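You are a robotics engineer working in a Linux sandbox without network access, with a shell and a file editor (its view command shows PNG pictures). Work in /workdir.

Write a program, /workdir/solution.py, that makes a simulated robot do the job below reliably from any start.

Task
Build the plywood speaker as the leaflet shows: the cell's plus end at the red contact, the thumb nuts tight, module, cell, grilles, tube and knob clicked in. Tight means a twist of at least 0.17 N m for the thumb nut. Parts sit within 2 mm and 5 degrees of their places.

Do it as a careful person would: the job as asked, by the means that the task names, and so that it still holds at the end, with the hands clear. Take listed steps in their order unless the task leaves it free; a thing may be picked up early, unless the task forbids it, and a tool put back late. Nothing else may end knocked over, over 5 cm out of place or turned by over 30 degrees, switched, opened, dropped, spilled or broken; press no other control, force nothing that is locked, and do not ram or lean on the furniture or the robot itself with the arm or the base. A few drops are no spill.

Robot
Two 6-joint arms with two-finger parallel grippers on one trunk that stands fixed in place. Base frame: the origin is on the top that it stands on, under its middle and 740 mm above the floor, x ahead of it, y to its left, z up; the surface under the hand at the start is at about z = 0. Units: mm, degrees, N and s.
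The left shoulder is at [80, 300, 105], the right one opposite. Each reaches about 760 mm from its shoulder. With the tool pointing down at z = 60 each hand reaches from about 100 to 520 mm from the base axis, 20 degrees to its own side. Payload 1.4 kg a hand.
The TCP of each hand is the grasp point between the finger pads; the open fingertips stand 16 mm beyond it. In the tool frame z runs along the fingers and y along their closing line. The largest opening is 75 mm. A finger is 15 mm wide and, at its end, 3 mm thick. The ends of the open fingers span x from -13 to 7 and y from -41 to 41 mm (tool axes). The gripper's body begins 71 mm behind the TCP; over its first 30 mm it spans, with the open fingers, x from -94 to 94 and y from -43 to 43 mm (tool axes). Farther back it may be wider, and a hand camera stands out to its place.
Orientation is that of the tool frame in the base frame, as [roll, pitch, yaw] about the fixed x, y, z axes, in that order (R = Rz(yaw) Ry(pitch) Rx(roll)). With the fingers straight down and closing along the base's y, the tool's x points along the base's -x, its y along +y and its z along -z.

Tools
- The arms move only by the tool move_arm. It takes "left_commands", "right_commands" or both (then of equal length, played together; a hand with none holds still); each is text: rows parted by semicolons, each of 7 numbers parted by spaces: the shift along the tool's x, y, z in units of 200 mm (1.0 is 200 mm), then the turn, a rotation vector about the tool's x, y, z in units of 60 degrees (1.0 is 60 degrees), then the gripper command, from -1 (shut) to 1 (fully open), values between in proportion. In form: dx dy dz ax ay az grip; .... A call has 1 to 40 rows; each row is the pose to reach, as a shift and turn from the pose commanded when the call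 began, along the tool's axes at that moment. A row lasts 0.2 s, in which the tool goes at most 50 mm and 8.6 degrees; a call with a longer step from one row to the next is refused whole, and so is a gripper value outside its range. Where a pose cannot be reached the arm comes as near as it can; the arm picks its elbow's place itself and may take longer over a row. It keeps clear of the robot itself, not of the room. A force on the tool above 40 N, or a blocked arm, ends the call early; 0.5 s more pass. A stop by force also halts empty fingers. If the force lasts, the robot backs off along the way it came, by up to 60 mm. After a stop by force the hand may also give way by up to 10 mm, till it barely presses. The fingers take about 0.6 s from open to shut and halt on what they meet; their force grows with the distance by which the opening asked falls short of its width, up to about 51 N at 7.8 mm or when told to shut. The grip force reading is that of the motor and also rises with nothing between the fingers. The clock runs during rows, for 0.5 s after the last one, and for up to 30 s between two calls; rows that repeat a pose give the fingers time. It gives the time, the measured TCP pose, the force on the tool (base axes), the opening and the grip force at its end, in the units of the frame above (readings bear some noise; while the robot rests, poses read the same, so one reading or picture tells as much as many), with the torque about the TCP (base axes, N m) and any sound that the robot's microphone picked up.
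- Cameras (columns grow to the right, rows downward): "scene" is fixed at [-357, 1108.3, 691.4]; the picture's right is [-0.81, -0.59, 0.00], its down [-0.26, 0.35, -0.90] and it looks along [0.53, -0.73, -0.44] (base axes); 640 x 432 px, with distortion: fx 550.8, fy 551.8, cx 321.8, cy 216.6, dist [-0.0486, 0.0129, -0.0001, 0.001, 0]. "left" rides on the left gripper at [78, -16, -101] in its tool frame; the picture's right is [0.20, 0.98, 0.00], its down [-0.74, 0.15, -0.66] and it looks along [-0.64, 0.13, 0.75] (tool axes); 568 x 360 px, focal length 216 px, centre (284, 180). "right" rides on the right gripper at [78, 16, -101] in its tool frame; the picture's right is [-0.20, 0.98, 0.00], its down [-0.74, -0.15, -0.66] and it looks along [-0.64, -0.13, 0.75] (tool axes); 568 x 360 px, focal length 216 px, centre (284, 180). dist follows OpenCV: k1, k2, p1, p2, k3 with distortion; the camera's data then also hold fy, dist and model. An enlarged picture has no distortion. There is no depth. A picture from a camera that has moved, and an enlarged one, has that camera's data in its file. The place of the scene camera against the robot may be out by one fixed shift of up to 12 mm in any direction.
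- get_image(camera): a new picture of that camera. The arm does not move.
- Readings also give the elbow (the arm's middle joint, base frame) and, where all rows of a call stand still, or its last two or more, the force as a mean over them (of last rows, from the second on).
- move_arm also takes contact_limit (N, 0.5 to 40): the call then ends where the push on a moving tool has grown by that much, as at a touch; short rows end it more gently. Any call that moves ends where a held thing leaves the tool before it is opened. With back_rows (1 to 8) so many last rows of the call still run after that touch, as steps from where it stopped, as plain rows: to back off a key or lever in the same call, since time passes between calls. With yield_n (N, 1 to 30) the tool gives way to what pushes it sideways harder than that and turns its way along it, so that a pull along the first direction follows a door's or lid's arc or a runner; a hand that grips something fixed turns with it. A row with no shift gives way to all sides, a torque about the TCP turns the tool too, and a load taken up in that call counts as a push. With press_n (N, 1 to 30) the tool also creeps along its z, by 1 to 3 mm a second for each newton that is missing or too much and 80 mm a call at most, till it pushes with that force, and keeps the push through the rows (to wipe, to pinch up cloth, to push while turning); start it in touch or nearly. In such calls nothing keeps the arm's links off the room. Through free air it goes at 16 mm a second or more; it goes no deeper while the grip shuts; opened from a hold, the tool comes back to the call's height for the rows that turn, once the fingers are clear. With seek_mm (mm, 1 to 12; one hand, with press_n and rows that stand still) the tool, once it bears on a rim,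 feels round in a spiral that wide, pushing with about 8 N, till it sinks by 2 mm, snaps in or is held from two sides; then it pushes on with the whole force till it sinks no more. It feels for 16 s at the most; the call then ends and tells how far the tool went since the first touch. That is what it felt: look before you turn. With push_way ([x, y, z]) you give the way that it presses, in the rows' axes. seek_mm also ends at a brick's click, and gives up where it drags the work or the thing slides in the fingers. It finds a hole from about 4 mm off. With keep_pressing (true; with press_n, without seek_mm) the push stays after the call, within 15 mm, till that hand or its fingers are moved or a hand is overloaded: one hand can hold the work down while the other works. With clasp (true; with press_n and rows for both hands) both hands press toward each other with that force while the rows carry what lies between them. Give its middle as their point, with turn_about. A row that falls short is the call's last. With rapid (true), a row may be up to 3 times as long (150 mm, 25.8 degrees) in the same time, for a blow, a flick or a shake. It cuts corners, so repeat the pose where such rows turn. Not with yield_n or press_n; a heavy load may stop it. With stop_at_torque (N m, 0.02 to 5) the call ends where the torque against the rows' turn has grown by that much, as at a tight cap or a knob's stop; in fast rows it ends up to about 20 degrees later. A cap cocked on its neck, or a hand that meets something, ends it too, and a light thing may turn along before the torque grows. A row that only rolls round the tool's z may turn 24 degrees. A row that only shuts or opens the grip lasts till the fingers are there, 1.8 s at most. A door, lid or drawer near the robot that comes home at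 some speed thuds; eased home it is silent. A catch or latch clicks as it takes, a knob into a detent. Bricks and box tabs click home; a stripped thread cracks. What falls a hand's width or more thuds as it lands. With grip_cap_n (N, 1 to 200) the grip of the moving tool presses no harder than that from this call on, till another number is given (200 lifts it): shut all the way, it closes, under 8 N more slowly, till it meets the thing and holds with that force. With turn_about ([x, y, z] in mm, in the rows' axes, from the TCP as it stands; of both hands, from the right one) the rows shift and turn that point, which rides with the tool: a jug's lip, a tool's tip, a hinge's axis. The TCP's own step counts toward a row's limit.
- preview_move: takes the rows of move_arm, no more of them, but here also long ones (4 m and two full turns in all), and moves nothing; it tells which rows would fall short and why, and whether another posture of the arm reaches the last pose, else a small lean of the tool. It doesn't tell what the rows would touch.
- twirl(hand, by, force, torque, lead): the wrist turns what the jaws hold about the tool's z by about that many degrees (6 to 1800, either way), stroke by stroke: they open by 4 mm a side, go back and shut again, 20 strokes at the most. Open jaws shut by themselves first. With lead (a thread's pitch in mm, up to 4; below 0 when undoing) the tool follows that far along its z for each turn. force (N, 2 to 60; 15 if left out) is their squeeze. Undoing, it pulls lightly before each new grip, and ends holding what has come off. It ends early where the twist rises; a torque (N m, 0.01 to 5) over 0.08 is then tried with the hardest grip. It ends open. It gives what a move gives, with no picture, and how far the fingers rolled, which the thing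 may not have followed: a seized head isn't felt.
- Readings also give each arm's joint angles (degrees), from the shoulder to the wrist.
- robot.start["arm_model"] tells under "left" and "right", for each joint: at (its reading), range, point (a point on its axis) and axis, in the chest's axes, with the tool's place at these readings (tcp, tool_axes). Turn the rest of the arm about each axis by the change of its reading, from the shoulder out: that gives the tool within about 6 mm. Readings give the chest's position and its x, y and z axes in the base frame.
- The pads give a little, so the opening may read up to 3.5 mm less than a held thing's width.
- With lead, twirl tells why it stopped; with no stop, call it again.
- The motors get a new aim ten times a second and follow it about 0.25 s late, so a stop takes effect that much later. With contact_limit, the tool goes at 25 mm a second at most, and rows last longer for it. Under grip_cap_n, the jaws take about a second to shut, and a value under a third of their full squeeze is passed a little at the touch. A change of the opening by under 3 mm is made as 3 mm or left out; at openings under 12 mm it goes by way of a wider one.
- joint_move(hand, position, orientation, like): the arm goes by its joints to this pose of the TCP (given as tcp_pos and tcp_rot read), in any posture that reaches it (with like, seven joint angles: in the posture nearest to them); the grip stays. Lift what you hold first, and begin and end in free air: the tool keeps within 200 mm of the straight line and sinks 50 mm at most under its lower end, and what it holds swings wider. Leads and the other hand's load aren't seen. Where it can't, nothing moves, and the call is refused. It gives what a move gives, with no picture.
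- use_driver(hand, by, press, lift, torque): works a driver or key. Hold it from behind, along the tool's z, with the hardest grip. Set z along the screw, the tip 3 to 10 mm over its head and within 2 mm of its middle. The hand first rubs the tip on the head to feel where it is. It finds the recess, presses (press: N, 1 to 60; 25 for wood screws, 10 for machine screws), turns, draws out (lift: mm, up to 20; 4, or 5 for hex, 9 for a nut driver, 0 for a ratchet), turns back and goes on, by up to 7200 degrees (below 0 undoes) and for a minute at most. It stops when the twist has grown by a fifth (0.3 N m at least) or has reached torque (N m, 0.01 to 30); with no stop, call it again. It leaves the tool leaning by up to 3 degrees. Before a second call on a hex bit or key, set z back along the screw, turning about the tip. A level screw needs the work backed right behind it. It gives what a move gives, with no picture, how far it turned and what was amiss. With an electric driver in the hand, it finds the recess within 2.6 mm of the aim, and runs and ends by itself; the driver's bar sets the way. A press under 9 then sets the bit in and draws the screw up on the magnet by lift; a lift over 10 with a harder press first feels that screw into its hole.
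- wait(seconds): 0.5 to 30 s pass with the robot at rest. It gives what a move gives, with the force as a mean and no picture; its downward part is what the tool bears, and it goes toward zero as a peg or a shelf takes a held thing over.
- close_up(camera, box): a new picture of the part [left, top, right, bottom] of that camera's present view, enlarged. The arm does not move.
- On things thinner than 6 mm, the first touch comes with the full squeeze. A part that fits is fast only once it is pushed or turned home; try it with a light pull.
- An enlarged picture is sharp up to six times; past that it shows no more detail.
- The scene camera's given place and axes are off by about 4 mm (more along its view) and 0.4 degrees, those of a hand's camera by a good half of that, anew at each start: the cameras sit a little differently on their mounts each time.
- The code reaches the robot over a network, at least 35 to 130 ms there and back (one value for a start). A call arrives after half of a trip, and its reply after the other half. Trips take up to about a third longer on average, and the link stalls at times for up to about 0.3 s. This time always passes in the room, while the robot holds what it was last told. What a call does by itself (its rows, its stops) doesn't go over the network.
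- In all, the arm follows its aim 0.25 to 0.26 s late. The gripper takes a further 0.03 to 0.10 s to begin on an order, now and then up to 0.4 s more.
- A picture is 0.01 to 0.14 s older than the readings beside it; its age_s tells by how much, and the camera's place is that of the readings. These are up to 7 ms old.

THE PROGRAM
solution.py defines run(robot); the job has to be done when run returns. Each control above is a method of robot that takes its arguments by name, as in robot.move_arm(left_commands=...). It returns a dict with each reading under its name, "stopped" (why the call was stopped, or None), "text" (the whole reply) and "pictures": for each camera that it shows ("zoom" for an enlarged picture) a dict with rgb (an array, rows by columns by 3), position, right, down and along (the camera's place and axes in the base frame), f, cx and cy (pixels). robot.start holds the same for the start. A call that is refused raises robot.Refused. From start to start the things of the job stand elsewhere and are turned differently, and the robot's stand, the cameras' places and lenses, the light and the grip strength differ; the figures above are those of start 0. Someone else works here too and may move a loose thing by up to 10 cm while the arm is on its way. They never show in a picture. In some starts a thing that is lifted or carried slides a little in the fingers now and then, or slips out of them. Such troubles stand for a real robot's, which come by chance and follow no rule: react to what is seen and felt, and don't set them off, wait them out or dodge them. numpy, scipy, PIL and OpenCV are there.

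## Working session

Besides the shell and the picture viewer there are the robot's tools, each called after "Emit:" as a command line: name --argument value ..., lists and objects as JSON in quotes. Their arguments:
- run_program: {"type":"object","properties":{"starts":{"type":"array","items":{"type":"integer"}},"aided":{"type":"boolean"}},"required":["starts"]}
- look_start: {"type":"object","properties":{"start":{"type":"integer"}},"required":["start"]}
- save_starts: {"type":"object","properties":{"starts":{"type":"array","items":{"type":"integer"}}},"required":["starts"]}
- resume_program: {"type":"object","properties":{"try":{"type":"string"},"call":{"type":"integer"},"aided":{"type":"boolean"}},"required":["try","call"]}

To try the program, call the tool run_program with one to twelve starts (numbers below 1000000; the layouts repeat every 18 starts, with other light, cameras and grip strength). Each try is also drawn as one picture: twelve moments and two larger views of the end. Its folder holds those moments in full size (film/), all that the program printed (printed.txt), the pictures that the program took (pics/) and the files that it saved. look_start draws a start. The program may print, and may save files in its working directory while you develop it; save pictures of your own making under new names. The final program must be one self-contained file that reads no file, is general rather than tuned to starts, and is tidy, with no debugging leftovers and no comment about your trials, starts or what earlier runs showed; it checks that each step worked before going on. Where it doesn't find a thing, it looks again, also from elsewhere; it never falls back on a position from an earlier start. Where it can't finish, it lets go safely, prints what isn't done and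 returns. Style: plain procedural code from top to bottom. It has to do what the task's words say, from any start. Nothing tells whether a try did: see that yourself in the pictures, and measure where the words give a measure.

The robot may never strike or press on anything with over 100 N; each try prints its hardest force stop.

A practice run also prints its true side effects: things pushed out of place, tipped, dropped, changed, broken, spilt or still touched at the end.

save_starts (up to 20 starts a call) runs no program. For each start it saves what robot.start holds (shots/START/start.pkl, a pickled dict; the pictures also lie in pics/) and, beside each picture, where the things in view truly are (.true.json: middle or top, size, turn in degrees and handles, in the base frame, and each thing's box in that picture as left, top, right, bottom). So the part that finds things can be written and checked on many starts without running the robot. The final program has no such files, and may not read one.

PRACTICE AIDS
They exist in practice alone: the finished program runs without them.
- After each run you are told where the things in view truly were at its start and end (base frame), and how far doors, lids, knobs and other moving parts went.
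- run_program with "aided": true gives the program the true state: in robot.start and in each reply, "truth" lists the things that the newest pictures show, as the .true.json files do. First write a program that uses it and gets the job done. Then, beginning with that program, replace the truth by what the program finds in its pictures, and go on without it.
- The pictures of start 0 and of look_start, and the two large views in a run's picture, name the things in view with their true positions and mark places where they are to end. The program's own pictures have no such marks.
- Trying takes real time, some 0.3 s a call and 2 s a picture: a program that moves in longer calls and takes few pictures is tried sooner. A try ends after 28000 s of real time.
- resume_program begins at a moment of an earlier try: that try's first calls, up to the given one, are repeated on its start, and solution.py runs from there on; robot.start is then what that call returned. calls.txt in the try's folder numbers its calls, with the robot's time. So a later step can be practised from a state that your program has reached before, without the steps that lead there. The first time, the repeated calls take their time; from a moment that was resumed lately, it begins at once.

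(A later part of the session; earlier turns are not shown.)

```bash
cd /workdir && cat dev/harness.py dev/st.sh dev/lg.sh dev/dm.py; cat src/s40_shapes.py | sed -n 1,150p
```

```text
# dev wrapper: logging, annotated pictures, checkpoints
import sys,os,traceback; sys.path.insert(0,'/workdir/dev')
os.environ['OMP_NUM_THREADS']='1'; os.environ['OPENBLAS_NUM_THREADS']='1'
import lib
from lib import *
LOG=open('log.txt','a',buffering=1); N=dict(call=0,pic=0,depth=0)
def log(*a): print('[%d]'%N['call']+' '*N['depth'],*a,file=LOG)
def f(v,n=1): return '('+' '.join(('%.'+str(n)+'f')%x for x in np.ravel(v))+')'
class Spy:
    def __init__(s,r): s.r=r; s.start=r.start; s.Refused=r.Refused
    def __getattr__(s,k):
        fn=getattr(s.r,k)
        def g(**kw):
            out=fn(**kw); N['call']+=1; t=out.get('text','')
            snd=[l for l in t.split('\n') if any(x in l.lower() for x in('click','thud','crack','sound','heard','short','could not','reach'))]
            if out.get('stopped') or snd or k in('twirl',): log('   !',k,out.get('stopped'),snd, t if k=='twirl' and N.get('verbose') else '')
            return out
        return g
def spy(name,after):
    fn=getattr(lib,name)
    def g(*a,**kw):
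        N['depth']+=1
        try: r=fn(*a,**kw)
        finally: N['depth']-=1
        after(r,*a,**kw); return r
    setattr(lib,name,g)
def keep(pic,items,tag):
    N['pic']+=1; os.makedirs('dbg',exist_ok=True); cv2.imwrite('dbg/%03d_%s.jpg'%(N['pic'],tag),draw(pic,items),[1,88]); return N['pic']
def fit_log(r,w,pic,thing,T,spread):
    if not w.surveyed or N.get('quiet'): return
    n=keep(pic,[(SHAPES[thing.kind],r['T'],blockers(w,pic,SHAPES[thing.kind],r['T'],thing))],thing.kind)
    pickle.dump(dict(pic={k:v for k,v in pic.items() if k not in('tones','distances','colours')},T=r['T'],guess=inv(pic['camera'])@T,kind=thing.kind,blockers=[(b[0],b[1],b[2]) for b in blockers(w,pic,SHAPES[thing.kind],r['T'],thing)]),open('dbg/%03d.pkl'%n,'wb')) if N.get('pkl') else 0
    if not N.get('nofit'): log('fit#%d'%n,thing.kind,'z%.1f'%(pic['f']/216),'e%.2f c%.2f n%d s%.1f'%(r['share'],r['colour'],r['count'],r['strain']),'d',f(r['pose'][:3,3]-T[:3,3]),f(T[:3,:3]@to_vector(inv(T)@r['pose'])[3:]))
spy('fit_thing',fit_log)
_find=lib.find_in
def quiet_find(*a):
    N['quiet']=1; r=_find(*a); N['quiet']=0; return r
lib.find_in=quiet_find
def tl(w,h): T=true_tool(w.arms[h]); return f(T[:3,3])
spy('settle',lambda r,w,h,T,tol,*a:log('settle',r,'tol',tol,f(true_tool(w.arms[h])[:3,3]-T[:3,3]),f(T[:3,:3]@to_vector(inv(T)@true_tool(w.arms[h]))[3:])))
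spy('travel',lambda r,w,h,q:log('travel',h,tl(w,h),'q',f(w.arms[h].q,0),'miss',f(w.arms[h].q-q)) if w.surveyed else 0)
spy('open_to',lambda r,w,h,g,**k:log('open_to %.0f gap %.1f force %.0f'%(g,w.arms[h].gap,w.reading[h+'_finger_force'])))
spy('dip',lambda r,w,h,d:log('dip',d,tl(w,h),f(w.reading[h+'_ft_force'])))
spy('plan_move',lambda p,w,t,g,l:log('PLAN',t.kind,f(pose_of(w,t)[:3,3],0),p.hand,'cost %.1f'%p.cost,'lean %.0f'%angle_between(p.tool[:3,2],[0,0,-1]),'stop',None if p.stops is None else f(p.stops[0][:3,3],0),'t=%.0f'%w.reading['t']))
spy('measure_held',lambda r,w,h,pic=None:log('held',f(w.arms[h].held.pose[:3,3]),'z',f(w.arms[h].held.pose[:3,2],3),'gap %.1f'%w.arms[h].gap))
def things(w):
    for t in w.things: T=pose_of(w,t); log(t.kind,f(T[:3,3]),'yaw %.1f tilt %.1f merit %.1f'%(heading(T[:3,0]),angle_between(T[:3,2],[0,0,1]),t.merit))
def save(w,tag):
    r=w.robot; w.robot=None; pickle.dump((w,dict(N,jobs=len(JOBS))),open(f'state_{tag}.pkl','wb')); w.robot=r; log('SAVED',tag,'call',N['call'],'t',w.reading['t'])
def load(robot,path):
    w,n=pickle.load(open(path,'rb')); w.robot=Spy(robot); N['call']=n['call']; del JOBS[:len(JOBS)-n.get('jobs',15)]; return w

def rel(w,thing,seat):
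    T=inv(w.marks['cabinet'].pose)@pose_of(w,thing); return f(T[:3,3]-seat[:3,3],2)+f(seat[:3,:3]@to_vector(inv(seat)@T)[3:])
def snap(w,hand,pts,tag,margin=14):
    p=zoom_on(w,hand,pts,margin); N['pic']+=1; cv2.imwrite('dbg/%03d_%s.jpg'%(N['pic'],tag),draw(p,[]),[1,90]); log('snap',N['pic'],tag)
for nm in ('sink','push','shake'):
    if hasattr(lib,nm): spy(nm,lambda r,w,h,*a,nm=nm:log(nm,f([x for x in a if np.ndim(x)==0]),tl(w,h),'F',f(w.reading[h+'_ft_force']),'clicks',w.clicks))
spy('watch',lambda r,w,t,seat,*a:log('watch',rel(w,t,seat)))
spy('lower_in',lambda r,*a:log('lower_in',r))
spy('twist_on',lambda r,w,h:N.setdefault('tw',[]).append('%.2f/%.2f'%(r,w.reading[h+'_moment'][2])))
spy('tighten',lambda r,w,h,n:log('tighten %.2f'%r,' '.join(N.pop('tw',[])),'cab',f(w.marks['cabinet'].pose[:3,3]),'%.1f'%heading(w.marks['cabinet'].pose[:3,0])))
spy('regrip',lambda r,w,h,n,*a:log('regrip nut',f(n.pose[:3,3]),'q6 %.0f'%w.arms[h].q[5],'t %.0f'%w.reading['t']))
def truth(w,names=None):
    tr=w.robot.get_image(camera='scene').get('truth')
    if tr is None: return
    for t in (tr if isinstance(tr,list) else tr.get('things',[])):
        if names is None or any(n in str(t.get('name','')) for n in names): log('TRUTH',t['name'],t['centre'],t['yaw'],t['tilt'],t['foot_top_z'])

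JOBS=list_jobs()
def _print(*a): log('PRINT',*a); print('[%d]'%N['call'],*a)
lib.print=_print
_install=lib.install
def install(w,task):
    if not hasattr(task,'began'): task.began=1; save(w,'%02d'%(15-len(JOBS))); log('=====',task.kind,'t=%.0f'%w.reading['t'],'wall %.0f'%(time.time()-T0))
    _install(w,task)
    if task.kind!='panel': log('FINAL',task.kind,rel(w,task.thing,task.seat@pose(rz(heading((inv(task.seat)@inv(w.marks['cabinet'].pose)@pose_of(w,task.thing))[:3,0])))))
lib.install=install; T0=time.time()
_survey=lib.survey
def survey(w):
    _study=lib.study_views
    def study(w,views): r=w.robot; w.robot=None; pickle.dump((w,views),open('views.pkl','wb')); w.robot=r; _study(w,views)
    lib.study_views=study; _survey(w); lib.study_views=_study; things(w); save(w,'survey')
lib.survey=survey
spy('find_small',lambda t,w,k,n:log('FOUND',k,f(pose_of(w,t)[:3,3]),'tilt %.0f merit %.2f'%(angle_between(pose_of(w,t)[:3,2],[0,0,1]),t.merit)))
spy('find_large',lambda t,w,k:log('FOUND',k,f(w.marks[k].pose[:3,3]),'%.1f'%heading(w.marks[k].pose[:3,0])))
def go(robot,state=None):
    w=load(robot,state) if state else new_world(Spy(robot))
    try: lib.build(w,JOBS)
    finally: log('END t=%.0f wall %.0f cpu %.0f'%(w.reading['t'],time.time()-T0,time.process_time())); save(w,'end')
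#!/bin/bash
# st.sh RUN : short status of every start of a run
for d in /workdir/runs/$1*; do echo "## $(basename $d)"; grep -E "PRINT|FOUND|END|  ! .*(stopped|thud|crack|fell|short)" $d/log.txt | grep -v "torque grew" | cut -c1-${2:-140} | head -${3:-14}; done
#!/bin/bash
# lg.sh RUNPREFIX FROMPATTERN [all|fit]
d=$(ls -d /workdir/runs/$1* | tail -1)
F='fit#|\] *held'; [ "$3" = fit ] && F='fit#[0-9]* (board|panel|cabinet|speaker)'; [ "$3" = all ] && F='xxxx'
awk -v p="$2" '$0~p{f=1} f' $d/log.txt | grep -Ev "$F" | cut -c1-150
import sys,glob,cv2; from mont import mont
# dm.py RUN COLS SCALE n n n
d=sorted(glob.glob('/workdir/runs/'+sys.argv[1]+'*'))[-1]; sc=float(sys.argv[3])
mont([cv2.resize(cv2.imread(glob.glob(d+'/dbg/%03d_*.jpg'%int(n))[0]),None,fx=sc,fy=sc,interpolation=cv2.INTER_AREA) for n in sys.argv[4:]],int(sys.argv[2]),'/workdir/v/a.png')
# ---------------------------------------------------------------- the parts' shapes

def cabinet_shape(closed):
    """Origin in the middle of the rim; +x points to the red contact, +y to the cell's side."""
    s = new_shape()
    add_rectangle(s, -135, 135, -52, 52, 0, 3)
    add_rectangle(s, -135, 135, -52, 52, -52, 8)
    for a, b in CORNERS:
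        add_line(s, (135 * a, 52 * b, -52), (135 * a, 52 * b, 0), 4)
        add_round(s, 5 * closed, 2.45, 13, 2.45, 123 * a, 40 * b)
    if closed:
        add_box(s, (-135, 135), (-52, 52), (-52, 5), edges=False)
        add_round(s, 5, 3, 16.5, 3, 0, -24, 1)
        add_panel_face(s, 5)
        return s
    add_box(s, (-135, 135), (-52, 52), (-52, -45.8), edges=False)
    add_box(s, (-12.8, 12.8), (-16, -10), (-45.7, -22.3), edges=False)
    add_rectangle(s, -12.8, 12.8, -16, -10, -22.3, 2)
    for a in (-1, 1):
        add_box(s, (-135, 135), (46 * a, 52 * a), (-52, 0), edges=False)
        add_box(s, (129 * a, 135 * a), (-52, 52), (-52, 0), edges=False)
        for z, step in ((0, 3), (-45.7, 8)):
            add_line(s, (-116, 46 * a, z), (116, 46 * a, z), step)
            add_line(s, (129 * a, -33, z), (129 * a, 33, z), step)
        add_box(s, (34.4 * a, 36.5 * a), (12, 32), (-45.7, -26), edges=False)
        add_rectangle(s, 34.4 * a, 36.5 * a, 12, 32, -26, 2)
        for y in (12, 32):
            add_line(s, (35.4 * a, y, -45.7), (35.4 * a, y, -26), 3)
        add_circle(s, 19 * a, -34, -22, 3.5)
    for a, b in CORNERS:
        add_box(s, (117 * a, 129 * a), (34 * b, 46 * b), (-45.7, -0.2), edges=False)
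        for end in ((117 * a, 46 * b, -0.2), (129 * a, 34 * b, -0.2), (117 * a, 34 * b, -45.7)):
            add_line(s, (117 * a, 34 * b, -0.2), end, 3)
        add_box(s, (38 * a, 50 * a), (41.6 * b, 46 * b), (-45.7, -1.2), edges=False)
        for x0, x1 in ((37.5, 39.7), (48.3, 50.5)):
            add_rectangle(s, x0 * a, x1 * a, 41.4 * b, 46 * b, -1, 2)
    return s


def add_panel_face(s, z):
    for a in (-1, 1):
        add_line(s, (-131, 52 * a, z), (131, 52 * a, z))
        add_line(s, (135 * a, -48, z), (135 * a, 48, z))
        add_circle(s, 84 * a, 0, z, 22.4)
    add_circle(s, 0, 22, z, 11.3)
    add_circle(s, 0, -24, z, 4.1, 1.5)


def panel_shape():
    s = new_shape()
    add_box(s, (-135, 135), (-52, 52), (-5, 0), edges=False)
    add_panel_face(s, 0)
    add_rectangle(s, -135, 135, -52, 52, -5, 5)
    for a, b in CORNERS:
        add_circle(s, 123 * a, 40 * b, 0, 2.75, 1.2)
    return s


def turned_shape(outline, circles, step):
    """A round part from its outline and its circles, both as (z, radius), with the origin in its top."""
    s = new_shape()
    for upper, lower in zip(outline, outline[1:]):
        if upper[0] != lower[0]:
            add_round(s, *lower, *upper, step=step)
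    for z, radius in circles:
        add_circle(s, 0, 0, z, radius, step)
    return s


def module_shape():
    """Origin in the top of the circuit board, under the shaft."""
    s = new_shape()
    add_box(s, (-24, 24), (-16, 16), (-1.6, 0), edges=False)
    for a in (-1, 1):
        add_line(s, (-22, 16 * a, 0), (22, 16 * a, 0), 1)
        add_line(s, (24 * a, -14, 0), (24 * a, 14, 0), 1)
        add_circle(s, 19 * a, -10, 0, 1.9, 0.8)
    add_box(s, (-6.4, 6.4), (-6.4, 6.4), (0, 12), step=1.5)
    add_round(s, 12, 3, 37, 3, step=1.5)
    add_box(s, (-21.7, -10.7), (4.4, 14.3), (0, 8.8), step=2)
    for x, y, radius, z in ((13.8, 8.9, 3.3, 12.1), (19, 0, 2.7, 8.5)):
        add_round(s, 0, radius, z, radius, x, y)
        add_circle(s, x, y, z, radius, 1.2)
    return s


def partition_shape():
    s = new_shape()
    add_box(s, (-1.93, 1.93), (-45.2, 45.2), (-45.7, 0), step=2)
    return s


def board_shape():
    """The project board with its fixed holders; origin in the middle of the mat, x away from the robot."""
    s = new_shape()
    add_box(s, (-160, 160), (-360, 360), (-11, -1), edges=False)
    add_rectangle(s, -156, 156, -356, 356, 0, 5)
    add_rectangle(s, -159.7, 159.7, -359.3, 359.3, -1, 7)
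    for y in (200, 260):
        add_box(s, (-50, 50), (y - 6.4, y + 6.4), (0, 11), step=4)
    for y in (200, 285):
        add_round(s, 0, 21, 7.4, 21, 108, y, 3)
        add_circle(s, 108, y, 7.4, 21, 3)
        add_circle(s, 108, y, 7.4, 16.6, 3)
    for y in (275, 315):
        for xs, height in (((-121, -99), 2), ((-121.5, -119), 11), ((-101, -98.5), 11)):
            add_box(s, xs, (y - 1.5, y + 1.5), (0, height), edges=False)
    for x, y in ((-115, -200), (-115, -255), (-60, -200), (-60, -255)):
        add_round(s, 0, 2.2, 5, 1.5, x, y, outline=False)
    add_box(s, (-126, -94), (181, 229), (0, 8), edges=False)
    add_box(s, (-4.3, 24.3), (-219.3, -190.7), (0, 9.4), step=4)
    return s


def fingers_shape(gap):
    """The fingers, and the rail that they run on, in the tool's frame."""
    s = new_shape()
    for side in (-1, 1):
        inner, outer, back = (np.array(line) * [1, side, 1] + [0, side * gap / 2, 0] for line in FINGER_LINES)
        for line in (inner, outer, back):
            add_line(s, line[0], line[1], 1.5)
            add_line(s, line[1], line[2], 2)
        add_line(s, inner[0], outer[0], 0.6)
        add_line(s, inner[0], back[0], 1.5)
        add_solid(s, [line[k] for line in (inner, outer, back) for k in (0, 1)])
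        add_solid(s, [line[k] for line in (inner, outer, back) for k in (1, 2)] + [back[2] + [-49, 0, -23]])
    add_box(s, (-98, 14), (-62, 62), (-90, -48), edges=False)
    return s


CORNERS = ((-1, -1), (-1, 1), (1, -1), (1, 1))
FINGER_LINES = (((7, 0, 16), (7, 0.27, 0), (7.7, 3.16, -50)),
                ((7, 2.87, 16), (7, 7.66, -11.1), (7.7, 20.8, -44)),
                ((-4.5, 0, 16), (-22.9, 0.27, -6), (-49, 3.16, -27)))
SHAPES = {
    "board": board_shape(),
    "cabinet": cabinet_shape(False),
    "speaker": cabinet_shape(True),
    "panel": panel_shape(),
    "module": module_shape(),
    "partition": partition_shape(),
    "cell": turned_shape([(30.5, 9.1), (-32.3, 9.1)], [(30.5, 9.1), (-32.3, 9.1)], 1.0),
    "nut": turned_shape([(0, 10.8), (-10, 10.8), (-10, 6), (-15, 6)], [(0, 10.8), (0, 2.75), (-10, 10.8)], 1.0),
    "driver": turned_shape([(0, 26), (-6, 26), (-6, 21), (-22, 16), (-34, 16)],
                           [(0, 26), (-6, 26), (0, 22.3), (0, 18.5), (-34, 16)], 2.0),
    "grille": turned_shape([(0, 29.5), (-10, 29.5)],
                           [(0, 29.5), (0, 29.45), (-10, 29.5), (0, 26.6), (0, 22.4), (0, 15.2), (0, 9.6)], 2.0),
    "tube": turned_shape([(0, 15), (-7, 15), (-7, 11.2), (-30, 11.2)], [(0, 15), (-7, 15), (0, 9.5)], 1.0),
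    "knob": turned_shape([(0, 9.5), (-1.5, 11), (-16.5, 11)], [(0, 9.5), (-1.5, 11), (-16.5, 11)], 1.0),
}
```

```bash
cd /workdir && cat src/s45_colours.py | sed -n 60,133p; grep -n "" runs/036_start7/log.txt | grep -v "fit#[0-9]* \(board\|panel\)" | sed -n '18,110p' | cut -c1-140
```

```text
paint_parts()

# For each kind: how many there are, the turn about its z after which it looks the same (0: any), and the
# ways in which it rests, as a tilt about its y axis and the height of its origin over the ground.
KINDS = {
    "board": (1, 360, [(0, 11)]),
    "panel": (1, 360, [(0, 15)]),
    "cabinet": (1, 360, [(0, 60)]),
    "module": (1, 360, [(0, 10)]),
    "cell": (1, 0, [(90, 10)]),
    "tube": (1, 0, [(0, 30)]),
    "nut": (4, 0, [(0, 15)]),
    "partition": (2, 180, [(0, 45.7)]),
    "driver": (2, 0, [(0, 34), (69, 26)]),
    "grille": (2, 0, [(0, 10), (19, 8)]),
    "knob": (1, 0, [(0, 16.5)]),
}
FALLEN = {"module": [(0, 2)], "tube": [(81, 16), (180, 0)], "nut": [(90, 10.8), (180, 0)], "partition": [(90, 2)],
          "driver": [(180, 0)], "grille": [(180, 0)], "knob": [(90, 11), (180, 0)], "panel": [(0, 5)]}
ROUND = [kind for kind in KINDS if KINDS[kind][1] == 0]


def rests_of(kind):
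    return KINDS[kind][2] + FALLEN.get(kind, [])


def white_balance(pic):
    """Channel gains that put neutral half way between the bluish mat and the beige table."""
    logs = np.log(cv2.GaussianBlur(pic["rgb"].astype(np.float32), (0, 0), 2)[:200].reshape(-1, 3) + 4)
    tints = logs - logs.mean(1, keepdims=True)
    plain = (np.abs(tints).max(1) < 0.2) & (logs.mean(1) > np.percentile(logs.mean(1), 45))
    tints = tints[plain][np.argsort(tints[plain, 2] - tints[plain, 0])]
    share = len(tints) // 5
    return np.exp(-(np.median(tints[:share], axis=0) + np.median(tints[-share:], axis=0)) / 2)


def colour_map(pic, colour):
    """How well each pixel matches the colour, from 0 to 1."""
    if colour.startswith("not "):
        return 1 - colour_map(pic, colour[4:])
    if "colours" not in pic:
        raw = cv2.GaussianBlur(pic["rgb"].astype(np.float32), (0, 0), 1.2)
        rgb = raw * pic["balance"].astype(np.float32) + 3
        hue, strength, value = cv2.split(cv2.cvtColor(rgb, cv2.COLOR_RGB2HSV))
        light = rgb.mean(2)
        level = np.percentile(light, 80)
        plain = (strength < 0.3) & (light > 0.5 * level)
        coolness = np.log(rgb[..., 2] / rgb[..., 0])

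        def around(values, angle):
            size = (int(angle * pic["f"]),) * 2
            return cv2.blur(values * plain, size) / (cv2.blur(plain.astype(np.float32), size) + 1e-3)

        def ramp(x, start, end):
            return np.clip((x - start) / (end - start), 0, 1)

        def hues(low, high, least):
            return ramp(np.abs(wrap(hue - (low + high) / 2)), (high - low) / 2 + 8, (high - low) / 2) * ramp(strength, least - 0.1, least)

        bright = ramp(light / (around(light, 0.214) + 1.0), 1.08, 1.2)
        warm = ramp(around(coolness, 0.4) - coolness, 0.045, 0.08) * ramp(light / level, 0.35, 0.5)
        glare = np.maximum(bright, ramp(raw.max(2), 235, 250))
        pic["colours"] = {
            "teal": hues(162, 195, 0.35), "wood": hues(20, 42, 0.33), "red": hues(-12, 10, 0.5),
            "purple": hues(255, 295, 0.3), "green": hues(100, 165, 0.25),
            "gold": np.maximum(hues(35, 62, 0.58), glare * np.maximum(hues(44, 66, 0.22), 0.7 * ramp(raw.max(2), 235, 250))),
            "blue": np.maximum(0.5 * (hues(205, 245, 0.35) + hues(205, 245, 0.16)), 0.8 * glare),
            "dark": ramp(value / level, 0.6, 0.45) * ramp(strength, 0.5, 0.4),
            "steel": np.maximum(bright, warm) * ramp(strength, 0.3, 0.2), "plain": plain,
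            "mat": ramp(coolness, -0.03, 0.03) * ramp(strength, 0.35, 0.25),
        }
    return pic["colours"][colour]
18:[54] SAVED survey call 54 t 46.2
19:[54] PLAN cabinet (223 -7 70) right cost 12.2 lean 0 stop (211 11 71) t=46
20:[55] travel right (173.6 -13.9 116.8) q (73 16 87 74 89 -30) miss (0.1 0.2 -0.1 0.0 -0.1 -0.0)
21:[56] fit#1 cabinet z1.0 e0.86 c0.98 n412 s1.3 d (-0.6 0.7 0.8) (0.0 -0.3 0.0)
24:[58] settle True tol 1.5 (-0.3 0.0 -1.8) (0.1 0.1 0.1)
25:[59] fit#4 cabinet z1.0 e0.87 c0.98 n350 s0.6 d (-0.3 -0.3 -0.4) (-0.1 -0.0 -0.0)
28:[60] settle True tol 0.8 (-0.3 0.2 0.2) (0.2 0.1 0.1)
29:[61] open_to 0 gap 5.7 force 54
30:[63]  fit#7 cabinet z1.2 e0.82 c0.99 n251 s0.4 d (-0.1 -0.2 0.1) (-0.1 -0.1 -0.1)
31:[63] held (0.5 -48.9 2.0) z (-0.004 0.001 -1.000) gap 5.7
32:[64] travel right (249.1 43.8 81.6) q (57 25 83 70 90 99) miss (-0.1 1.0 0.5 -0.8 1.0 0.2)
35:[66]  fit#10 cabinet z1.2 e0.85 c1.00 n263 s0.8 d (0.2 -0.1 -0.4) (-0.0 -0.1 0.0)
36:[66] held (0.1 -48.9 2.5) z (-0.002 -0.001 -1.000) gap 5.7
37:[70] settle True tol 2.0 (0.1 0.2 -1.4) (-0.2 -0.1 0.1)
38:[71] dip 5 (246.7 44.5 72.0) (-2.4 -2.4 0.6)
39:[73] open_to 25 gap 24.7 force 0
40:[75] fit#11 cabinet z1.0 e0.87 c1.00 n422 s3.0 d (-3.9 0.6 -4.8) (-1.3 -2.9 -0.2)
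43:[75] PLAN cabinet (209 11 66) left cost 1.7 lean 3 stop None t=110
44:[76] travel right (238.3 -369.5 163.3) q (-17 -9 104 82 91 -11) miss (0.0 -0.9 -0.2 0.1 0.1 0.1)
45:[77] travel left (174.1 -21.5 119.9) q (66 23 78 80 91 19) miss (-0.3 -0.3 0.7 -0.8 -0.5 -0.1)
46:[78] fit#14 cabinet z1.0 e0.85 c0.99 n400 s1.5 d (-0.4 -1.2 -0.1) (0.3 -0.5 0.2)
49:[79] settle True tol 1.5 (-0.0 -0.5 -0.0) (-0.0 0.1 0.1)
50:[80] fit#17 cabinet z1.0 e0.89 c0.99 n354 s1.6 d (-0.3 -1.6 0.3) (-0.0 -0.2 0.1)
53:[84] settle True tol 0.8 (0.1 0.2 -0.1) (-0.2 0.3 0.1)
54:[85] open_to 0 gap 5.7 force 54
55:[87]  fit#20 cabinet z1.2 e0.88 c0.92 n256 s0.5 d (-0.0 -0.1 0.0) (0.1 0.2 0.3)
56:[87] held (-0.1 48.9 1.9) z (-0.002 0.002 -1.000) gap 5.7
57:[88] travel left (188.3 7.6 85.2) q (66 21 89 74 88 -26) miss (-0.1 0.4 0.9 -0.6 -1.2 -0.2)
60:[90]  fit#23 cabinet z1.2 e0.85 c1.00 n249 s0.8 d (-0.2 0.1 0.3) (0.2 0.2 0.3)
61:[90] held (0.0 48.8 1.6) z (-0.001 0.003 -1.000) gap 5.7
62:[92] settle True tol 2.0 (-0.6 -1.2 0.4) (-0.3 0.2 -0.0)
63:[93] dip 5 (191.7 6.2 73.0) (-2.7 2.4 1.1)
64:[95] open_to 25 gap 24.7 force 0
65:[97] fit#24 cabinet z1.0 e0.88 c0.97 n405 s0.5 d (-0.7 0.4 -0.9) (-0.1 -0.5 -0.1)
68:[97] SAVED 00 call 97 t 144.7
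69:[97] ===== cell t=145 wall 306
70:[97] PLAN cell (199 259 21) left cost 2.0 lean 0 stop None t=145
71:[98] travel left (198.4 261.2 64.2) q (26 -18 134 68 90 -41) miss (-0.1 0.4 -0.2 0.4 0.5 -0.3)
73:[100] fit#28 cell z2.8 e0.85 c1.00 n180 s0.6 d (-0.2 2.0 0.5) (1.5 0.7 0.8)
74:[100] fit#29 cell z2.8 e0.83 c1.00 n175 s2.2 d (0.1 -0.2 -0.3) (1.0 0.5 -0.0)
75:[100] fit#30 cell z2.8 e0.85 c0.38 n179 s0.6 d (-0.1 0.1 0.2) (0.4 0.2 0.0)
76:[103] settle True tol 1.5 (-0.3 -0.1 -0.7) (-0.1 0.1 -0.2)
78:[105] fit#32 cell z3.0 e0.85 c1.00 n179 s0.2 d (-0.1 0.2 0.1) (0.5 0.2 0.1)
79:[105] fit#33 cell z3.0 e0.83 c1.00 n175 s2.5 d (0.1 -0.1 -0.3) (1.1 0.5 -0.0)
80:[105] fit#34 cell z3.0 e0.85 c0.38 n179 s0.4 d (-0.1 0.1 0.2) (0.3 0.1 0.0)
81:[106] settle True tol 0.8 (-0.1 -0.7 0.0) (-0.0 0.1 0.3)
82:[107] open_to 0 gap 16.7 force 54
83:[109]  fit#35 cell z2.8 e0.82 c1.00 n107 s1.2 d (0.1 -0.5 0.5) (-0.2 -0.1 0.2)
84:[109] held (0.1 -0.1 10.5) z (-1.000 0.003 -0.004) gap 16.3
85:[110] travel left (260.3 3.8 76.3) q (61 24 87 67 98 -31) miss (0.0 -0.2 -0.3 0.1 -0.1 0.3)
86:[111]  fit#36 cabinet z1.0 e0.93 c0.98 n240 s0.7 d (0.7 -0.1 0.2) (-0.1 -0.1 -0.0)
89:[112]  fit#39 cabinet z2.3 e0.88 c1.00 n154 s0.4 d (0.1 0.0 0.1) (-0.1 -0.0 -0.0)
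90:[112]   fit#40 cell z2.3 e0.84 c1.00 n107 s1.2 d (-0.2 -0.5 0.4) (-0.1 0.0 0.3)
91:[112]  held (0.1 -0.1 10.6) z (-1.000 0.005 -0.001) gap 16.3
92:[112] watch (0.83 -0.72 29.99)(-0.1 -0.2 0.5)
93:[118] settle True tol 0.5 (-0.3 -0.2 0.2) (-0.3 -0.0 0.1)
94:[119]  fit#41 cabinet z1.0 e0.92 c0.99 n228 s0.8 d (-0.1 -0.2 -0.3) (-0.1 0.2 -0.1)
97:[120]  fit#44 cabinet z2.3 e0.87 c1.00 n136 s0.2 d (0.1 0.1 0.0) (-0.1 0.0 0.0)
98:[120]   fit#45 cell z2.3 e0.82 c1.00 n104 s1.2 d (-0.3 -0.5 0.4) (-0.2 0.0 0.3)
99:[120]  held (0.1 -0.2 10.6) z (-1.000 0.005 -0.002) gap 16.3
100:[120] watch (0.37 -0.09 19.06)(0.4 -0.6 0.1)
101:[121]  dip 5.0 (260.6 4.8 62.0) (-0.8 1.8 -0.1)
102:[122]  sink (1.5) (259.6 5.1 56.2) F (0.5 0.8 0.5) clicks 0
103:[123]  sink (1.5) (260.2 5.3 54.1) F (-0.2 -0.4 2.7) clicks 0
104:[124]  sink (1.5) (260.2 5.5 52.1) F (-0.5 -2.2 9.1) clicks 0
105:[125]  shake (0.7 3.0) (260.1 4.9 52.4) F (-0.6 1.1 1.3) clicks 0
106:[126]  sink (1.5) (260.6 5.1 52.3) F (-0.5 -2.2 8.1) clicks 0
107:[127]  shake (1.2 3.0) (259.9 5.1 52.2) F (-0.2 1.0 1.9) clicks 0
108:[128]  sink (1.5) (260.6 5.0 52.1) F (-0.8 1.2 6.3) clicks 0
109:[130]   fit#46 cabinet z1.0 e0.92 c0.98 n216 s0.8 d (0.6 -0.0 0.0) (0.1 -0.0 0.0)
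112:[131]   fit#49 cabinet z2.5 e0.84 c1.00 n124 s0.3 d (0.1 -0.0 -0.0) (0.0 -0.1 0.1)
113:[131]    fit#50 cell z2.5 e0.86 c0.98 n84 s1.3 d (-0.3 -0.7 0.3) (-0.2 0.0 0.5)
114:[131]   held (-0.1 -0.2 10.7) z (-1.000 0.010 -0.002) gap 16.3
115:[131]  watch (-0.40 -0.18 6.41)(0.4 -0.5 0.2)
116:[131] lower_in False
117:[133]  fit#51 cabinet z1.0 e0.47 c0.98 n116 s4.7 d (-1.3 0.1 -3.4) (0.2 -0.3 -0.2)
120:[134]  fit#54 cabinet z2.3 e0.46 c1.00 n71 s5.6 d (-2.8 -1.8 -0.1) (-0.1 1.0 -0.5)
121:[134] PRINT trouble: the cabinet is not where it was
122:[137]  travel left (238.7 371.1 161.5) q (-19 -6 103 87 91 -10) miss (-0.1 -0.7 0.1 -0.1 0.5 -0.1)
123:[138]  travel right (223.6 -22.8 141.1) q (60 6 93 63 88 -3) miss (-0.1 -0.2 -0.0 0.5 -0.6 -0.1)
124:[139]  fit#55 cabinet z1.0 e0.83 c0.90 n537 s1.3 d (4.2 -3.0 0.0) (-0.3 -0.2 -0.7)
127:[143]  fit#58 cabinet z1.0 e0.83 c0.90 n536 s0.1 d (-0.0 -0.0 -0.1) (-0.0 -0.0 -0.0)
130:[143] FOUND cabinet (244.6 4.1 70.4) -91.9
131:[144]     ! move_arm None ['left hand out of reach, approached as far as the arm can: row 13 (row 13: the arm would meet the other arm; 
132:[144] travel left (319.9 118.5 135.6) q (40 16 85 79 96 -27) miss (-20.8 -8.7 -2.2 11.8 -2.1 5.8)
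133:[145]  fit#61 cabinet z1.0 e0.87 c1.00 n528 s0.5 d (0.2 -0.3 0.1) (-0.0 -0.0 0.1)
136:[146]  fit#64 cabinet z2.8 e0.92 c1.00 n184 s0.7 d (-0.1 0.1 0.4) (0.0 -0.1 0.1)
137:[146]   fit#65 cell z2.8 e0.85 c1.00 n107 s1.2 d (0.4 -0.8 -0.1) (-0.4 -0.1 0.5)
138:[146]  held (-0.3 -0.0 11.2) z (-1.000 0.009 -0.005) gap 16.3
139:[146] watch (-117.12 51.35 88.91)(-1.9 -1.9 26.4)
140:[147]     ! move_arm None ['left hand out of reach, approached as far as the arm can: row 9 (row 9: the arm would meet the other arm; sh
141:[148]     ! move_arm None ['left hand out of reach, approached as far as the arm can: row 10 (row 10: the arm would meet the other arm; 
142:[149]     ! move_arm None ['left hand out of reach, approached as far as the arm can: row 10 (row 10: the arm would meet the other arm; 
```

```bash
cd /workdir/dev && python3 dm.py 036_start7 2 1.0 45 50 54 55
```

```text
(no output)
```

View /workdir/v/a.png

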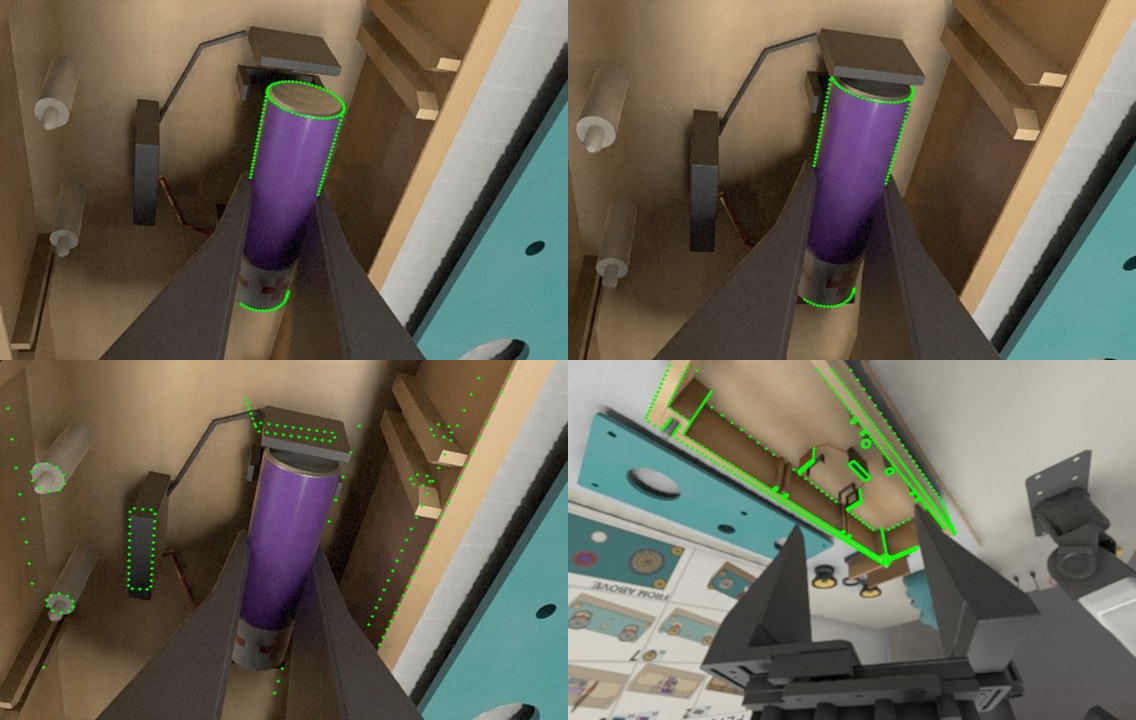

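```bash
cd /workdir && ls runs/036_start3 | head -40; ls runs/ | tail -8; grep -n "PRINT\|FOUND\|=====" runs/036_start3/log.txt | cut -c1-120; sed -n 1,58p src/s45_colours.py
```

```text
calls.txt
dbg
film
film.png
log.txt
pics
printed.txt
solution.py
state_00.pkl
state_01.pkl
state_02.pkl
state_03.pkl
state_04.pkl
state_05.pkl
state_end.pkl
state_survey.pkl
views.pkl
032_start0
033_start0
034_start0
035_start0
036_start1
036_start3
036_start4
036_start7
44:[77] ===== cell t=102 wall 257
58:[98] PRINT trouble: the fingers do not get to the cell
154:[183] ===== module t=256 wall 493
208:[220] ===== partition t=298 wall 548
288:[288] ===== partition t=370 wall 648
343:[328] ===== panel t=416 wall 713
392:[371] ===== nut t=469 wall 776
465:[450] PRINT trouble: the nut does not sit in its place
487:[468] PRINT trouble: the speaker is not where it was
# ---------------------------------------------------------------- the parts' colours and ways of lying

def paint(kind, colour, points, normals=(0, 0, 1)):
    points = np.array(points, float)
    SHAPES[kind]["patches"].append((colour, points, np.broadcast_to(normals, points.shape)))


def paint_ring(kind, colour, z, radius, count, slope=90):
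    """A ring of colour whose faces look up by slope."""
    ways = np.array([rz(a)[:, 0] for a in np.arange(count) * 360 / count])
    normals = ways * math.cos(math.radians(slope)) + [0, 0, math.sin(math.radians(slope))]
    paint(kind, colour, ways * radius + [0, 0, z], normals)


def frame_points(half_x, half_y, z, step):
    along_x = [(x, side * half_y, z) for x in np.linspace(-half_x, half_x, int(2 * half_x / step) + 1) for side in (-1, 1)]
    return along_x + [(side * half_x, y, z) for y in np.linspace(-half_y, half_y, int(2 * half_y / step) + 1) for side in (-1, 1)]


def paint_parts():
    paint("board", "mat", frame_points(146, 346, 0, 30))
    paint("board", "not mat", frame_points(174, 374, -11, 30))
    paint("cabinet", "wood", frame_points(131, 48, 0, 16) + [(x, y, -20) for x in (-100, -70, 70, 100) for y in (-20, 20)])
    for z, facing in ((0, -1), (-60, 1)):
        beside = np.array(frame_points(147, 64, z, 24))
        paint("cabinet", "not wood", beside, np.trunc(beside / [147, 64, 99]) * facing + [0, 0, 0.25])
    paint("speaker", "teal", frame_points(112, 46, 5, 16))
    paint("panel", "teal", frame_points(130, 47, 0, 18) + [(x, y, 0) for x in (-50, -25, 25, 50) for y in (-25, 0, 25)])
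    paint("panel", "not teal", frame_points(145, 62, 0, 28) + [(x, y, 0) for x in (-90, -78, 78, 90) for y in (-6, 6)])
    for side in (-1, 1):
        paint("partition", "wood", [(2 * side, y, z) for y in (-41, -20, 0, 20, 41) for z in (-5, -19, -33)], (side, 0, 0))
    paint("partition", "wood", [(0, y, 0) for y in (-42, -20, 0, 20, 42)])
    paint("module", "green", [(4.6 * a, 4.6 * b, 12) for a, b in CORNERS] * 3)
    paint("module", "blue", [(-21, -4, 0), (-13, -13, 0), (-12, -2, 0), (0, -13, 0), (12, -13, 0), (12, -6, 0),
                             (22, -14, 0), (-22, -14, 0), (22, 13, 0), (0, 14, 0), (-6, 13, 0), (6, 13, 0)])
    paint("module", "dark", [(-16.2 + 3 * a, 9.3 + 3 * b, 8) for a, b in CORNERS])
    for z in (-29, -18, -7, 4, 13):
        paint_ring("cell", "purple", z, 8, 8, 0)
    for z in (21, 25, 28):
        paint_ring("cell", "not purple", z, 8, 8, 0)
    paint_ring("nut", "gold", 0, 7.5, 10)
    paint_ring("nut", "gold", -5, 10, 10, 0)
    paint_ring("nut", "gold", -10, 8.5, 10, -90)
    paint_ring("driver", "dark", 0, 23.5, 12)
    paint_ring("driver", "gold", -2, 12.5, 12)
    paint_ring("driver", "dark", -3, 25.5, 12, 0)
    paint_ring("driver", "dark", -12, 19, 12, -20)
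    paint_ring("driver", "dark", -6, 23.5, 12, -90)
    paint_ring("driver", "not dark", -34, 8, 8, -90)
    paint_ring("grille", "dark", 0, 27.5, 16)
    paint_ring("grille", "not dark", -10, 38, 16)
    paint_ring("grille", "dark", 0, 2, 3)
    paint_ring("grille", "dark", -5, 29, 16, 0)
    paint_ring("grille", "dark", -10, 28, 16, -90)
    paint_ring("tube", "red", 0, 12.5, 12)
    paint_ring("tube", "red", -3.5, 14.5, 10, 0)
    paint_ring("tube", "red", -16, 11, 10, 0)
    paint_ring("knob", "steel", 0, 6.5, 8)
```

```bash
cd /workdir && sed -n '392,520p' runs/036_start3/log.txt | grep -v "fit#[0-9]* \(board\|panel\)" | sed -n '28,100p' | cut -c1-130; cd dev; python3 - <<'E'
import cv2
im=cv2.imread('/workdir/runs/036_start3/film.png'); print(im.shape)
E
```

```text
[400]  held (0.6 0.3 2.2) z (0.093 0.017 -0.996) gap 20.5
[400] watch (6.78 0.22 10.52)(-0.6 -0.6 0.6)
[412] settle False tol 0.45 (-0.4 0.1 1.5) (0.4 0.2 0.7)
[413]  fit#224 speaker z1.0 e0.77 c1.00 n180 s2.1 d (-0.2 0.0 1.2) (-0.5 0.1 -0.3)
[414]  fit#226 speaker z3.5 e0.90 c1.00 n153 s1.3 d (-0.2 0.2 0.9) (-0.2 -0.2 -0.0)
[414]   fit#227 nut z3.5 e0.72 c0.92 n60 s0.2 d (0.1 -0.1 -0.0) (0.0 0.1 0.0)
[414]   fit#228 nut z3.5 e0.70 c0.92 n59 s0.1 d (0.1 -0.2 -0.2) (0.1 0.1 0.0)
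[414]  held (0.6 0.2 2.4) z (0.092 0.015 -0.996) gap 20.5
[414] watch (0.03 -0.81 13.79)(-0.0 1.0 0.9)
[426] settle False tol 0.45 (-0.4 -0.5 0.2) (0.3 -0.5 2.6)
[427]  fit#229 speaker z1.0 e0.76 c1.00 n183 s2.1 d (-1.0 0.7 1.1) (-0.3 0.0 -0.0)
[428]  fit#231 speaker z3.5 e0.90 c1.00 n156 s1.2 d (-0.3 0.2 0.7) (-0.1 -0.2 0.1)
[428]   fit#232 nut z3.5 e0.70 c0.94 n59 s0.5 d (0.2 -0.2 -0.2) (0.1 0.1 0.0)
[428]   fit#233 nut z3.5 e0.69 c0.94 n58 s0.2 d (0.3 -0.3 -0.4) (0.2 0.0 0.0)
[428]  held (0.5 0.3 2.5) z (0.091 0.014 -0.996) gap 20.5
[428] watch (1.10 0.34 12.47)(0.6 0.8 2.6)
[437] settle False tol 0.45 (-0.4 -0.2 0.4) (0.7 -0.7 4.1)
[438]  fit#234 speaker z1.0 e0.76 c1.00 n180 s1.3 d (-0.7 -0.2 0.9) (0.0 -0.0 -0.1)
[439]  fit#236 speaker z3.5 e0.91 c1.00 n156 s0.9 d (-0.3 -0.0 0.5) (0.0 -0.1 0.0)
[439]   fit#237 nut z3.5 e0.68 c0.87 n58 s0.8 d (0.0 -0.0 0.1) (-0.4 -0.5 -0.0)
[439]   fit#238 nut z3.5 e0.70 c0.88 n59 s1.0 d (1.1 -0.9 -1.9) (2.1 3.8 0.1)
[439]  held (0.7 0.3 2.3) z (0.105 0.014 -0.994) gap 20.5
[439] watch (-0.03 -0.35 12.69)(1.4 0.4 4.1)
[440]  dip 5.0 (191.6 123.8 101.2) (-0.7 -1.1 0.3)
[441]  sink (1.5) (192.9 124.1 99.0) F (1.7 5.0 3.7) clicks 2
[442]  sink (1.5) (191.8 124.3 97.5) F (0.6 2.0 7.0) clicks 2
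[444]   fit#239 speaker z1.0 e0.73 c0.50 n148 s1.5 d (-0.4 0.3 0.8) (-0.2 0.3 -0.1)
[445]   fit#241 speaker z3.5 e0.90 c0.50 n129 s0.6 d (-0.2 0.0 0.4) (-0.1 -0.1 -0.0)
[445]    fit#242 nut z3.5 e0.71 c0.82 n60 s1.6 d (-0.0 0.1 0.3) (-0.9 -0.8 -0.0)
[445]    fit#243 nut z3.5 e0.75 c0.84 n64 s0.9 d (0.9 -1.0 -1.8) (1.7 2.7 0.0)
[445]   held (0.8 0.3 2.1) z (0.114 0.016 -0.993) gap 20.5
[445]  watch (-0.72 -0.44 5.95)(0.3 -0.2 -0.3)
[445] lower_in True
[447] open_to 40 gap 39.4 force 0
[449] fit#244 speaker z1.0 e0.77 c0.82 n172 s1.9 d (-0.1 -0.3 -1.0) (0.1 0.5 -0.1)
[450] fit#246 nut z3.6 e0.76 c0.92 n104 s1.1 d (-0.3 0.6 2.2) (-0.4 -0.1 -0.0)
[450] fit#247 nut z3.6 e0.75 c0.92 n103 s0.6 d (-0.1 0.1 0.2) (-0.2 -0.2 0.0)
[450] PRINT trouble: the nut does not sit in its place
[452] PLAN nut (191 126 99) left cost 0.8 lean 0 stop None t=558
[453] travel right (241.4 -369.4 161.5) q (-18 -7 102 80 90 -7) miss (0.1 -0.5 -0.1 -0.5 -0.2 0.3)
[454] travel left (189.3 125.7 133.8) q (50 -2 104 78 88 -1) miss (0.1 0.3 -0.3 0.4 -0.2 0.2)
[455] fit#248 speaker z1.0 e0.79 c0.82 n257 s1.2 d (0.8 0.1 -0.4) (-0.0 -0.2 0.1)
[456] fit#250 nut z3.6 e0.74 c0.95 n101 s0.5 d (-0.2 -0.3 -0.7) (-0.7 -1.0 -0.0)
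[456] fit#251 nut z3.6 e0.72 c0.95 n99 s0.8 d (-0.2 0.2 0.1) (-0.2 -0.4 0.0)
[457] settle True tol 1.5 (0.3 -0.7 0.6) (0.1 -0.2 -0.1)
[458] fit#252 speaker z1.0 e0.77 c0.96 n215 s1.9 d (-0.4 -1.2 -0.7) (0.1 -0.1 -0.2)
[459] fit#254 nut z3.6 e0.69 c0.97 n95 s2.3 d (1.4 -1.2 -2.9) (-1.6 4.4 -0.0)
[459] fit#255 nut z3.6 e0.63 c0.98 n86 s0.8 d (-0.1 0.3 0.3) (-0.3 -0.2 -0.0)
[462] settle True tol 0.8 (0.1 0.3 -0.3) (-0.2 -0.3 0.1)
[463] open_to 0 gap 20.5 force 54
[465]  fit#256 nut z3.6 e0.58 c1.00 n48 s1.3 d (-0.3 -0.0 0.3) (0.6 0.3 0.0)
[465]  fit#257 nut z3.6 e0.83 c1.00 n70 s1.3 d (0.6 -0.9 -1.2) (6.5 4.8 0.0)
[465] held (-1.2 -0.1 5.9) z (-0.148 -0.004 -0.989) gap 20.5
[466] travel left (188.6 127.6 114.2) q (50 -9 114 68 89 -1) miss (0.2 0.8 0.4 0.2 0.2 -0.0)
[467]  fit#258 speaker z1.0 e0.62 c1.00 n170 s8.6 d (1.5 1.1 0.5) (1.9 2.0 0.2)
[468]  fit#260 speaker z3.5 e0.53 c1.00 n104 s7.2 d (2.9 0.8 -0.3) (1.6 1.1 0.2)
[468] PRINT trouble: the speaker is not where it was
[471]  travel left (207.4 43.4 131.3) q (57 5 97 68 89 -2) miss (-0.1 0.3 1.2 3.0 0.5 -0.0)
[472]  fit#261 speaker z1.0 e0.48 c0.12 n215 s5.7 d (-11.4 9.5 -3.3) (0.5 -3.2 0.2)
[476]  fit#263 speaker z1.0 e0.49 c0.16 n215 s5.9 d (-11.8 8.8 2.3) (0.6 -3.5 0.4)
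[477]  travel left (240.5 370.5 160.9) q (-20 -6 102 84 90 -10) miss (-0.1 0.2 -0.4 0.3 0.3 -0.3)
[478]  travel right (284.9 -23.7 139.7) q (52 13 85 61 86 -7) miss (0.1 -0.5 0.9 -1.2 -0.2 0.3)
[479]  fit#265 speaker z1.0 e0.34 c0.34 n89 s3.5 d (10.5 -12.6 1.4) (0.1 -2.3 -0.2)
[483]  fit#267 speaker z1.0 e0.33 c0.36 n90 s3.5 d (13.8 -8.6 2.3) (-1.5 1.6 0.3)
[484]  fit#269 speaker z1.0 e0.45 c0.67 n100 s4.9 d (-1.4 79.5 16.6) (1.6 0.7 -3.7)
[484]  fit#271 speaker z1.0 e0.25 c0.87 n76 s6.9 d (-3.3 -1.2 1.5) (-1.5 4.2 -1.4)
[484] END t=585 wall 1004 cpu 129
[484] SAVED end call 484 t 584.8
(1000, 1280, 3)
```

```bash
cd /workdir/dev && python3 dm.py 036_start3 3 0.8 242 246 250 254 257 260
```

```text
(no output)
```

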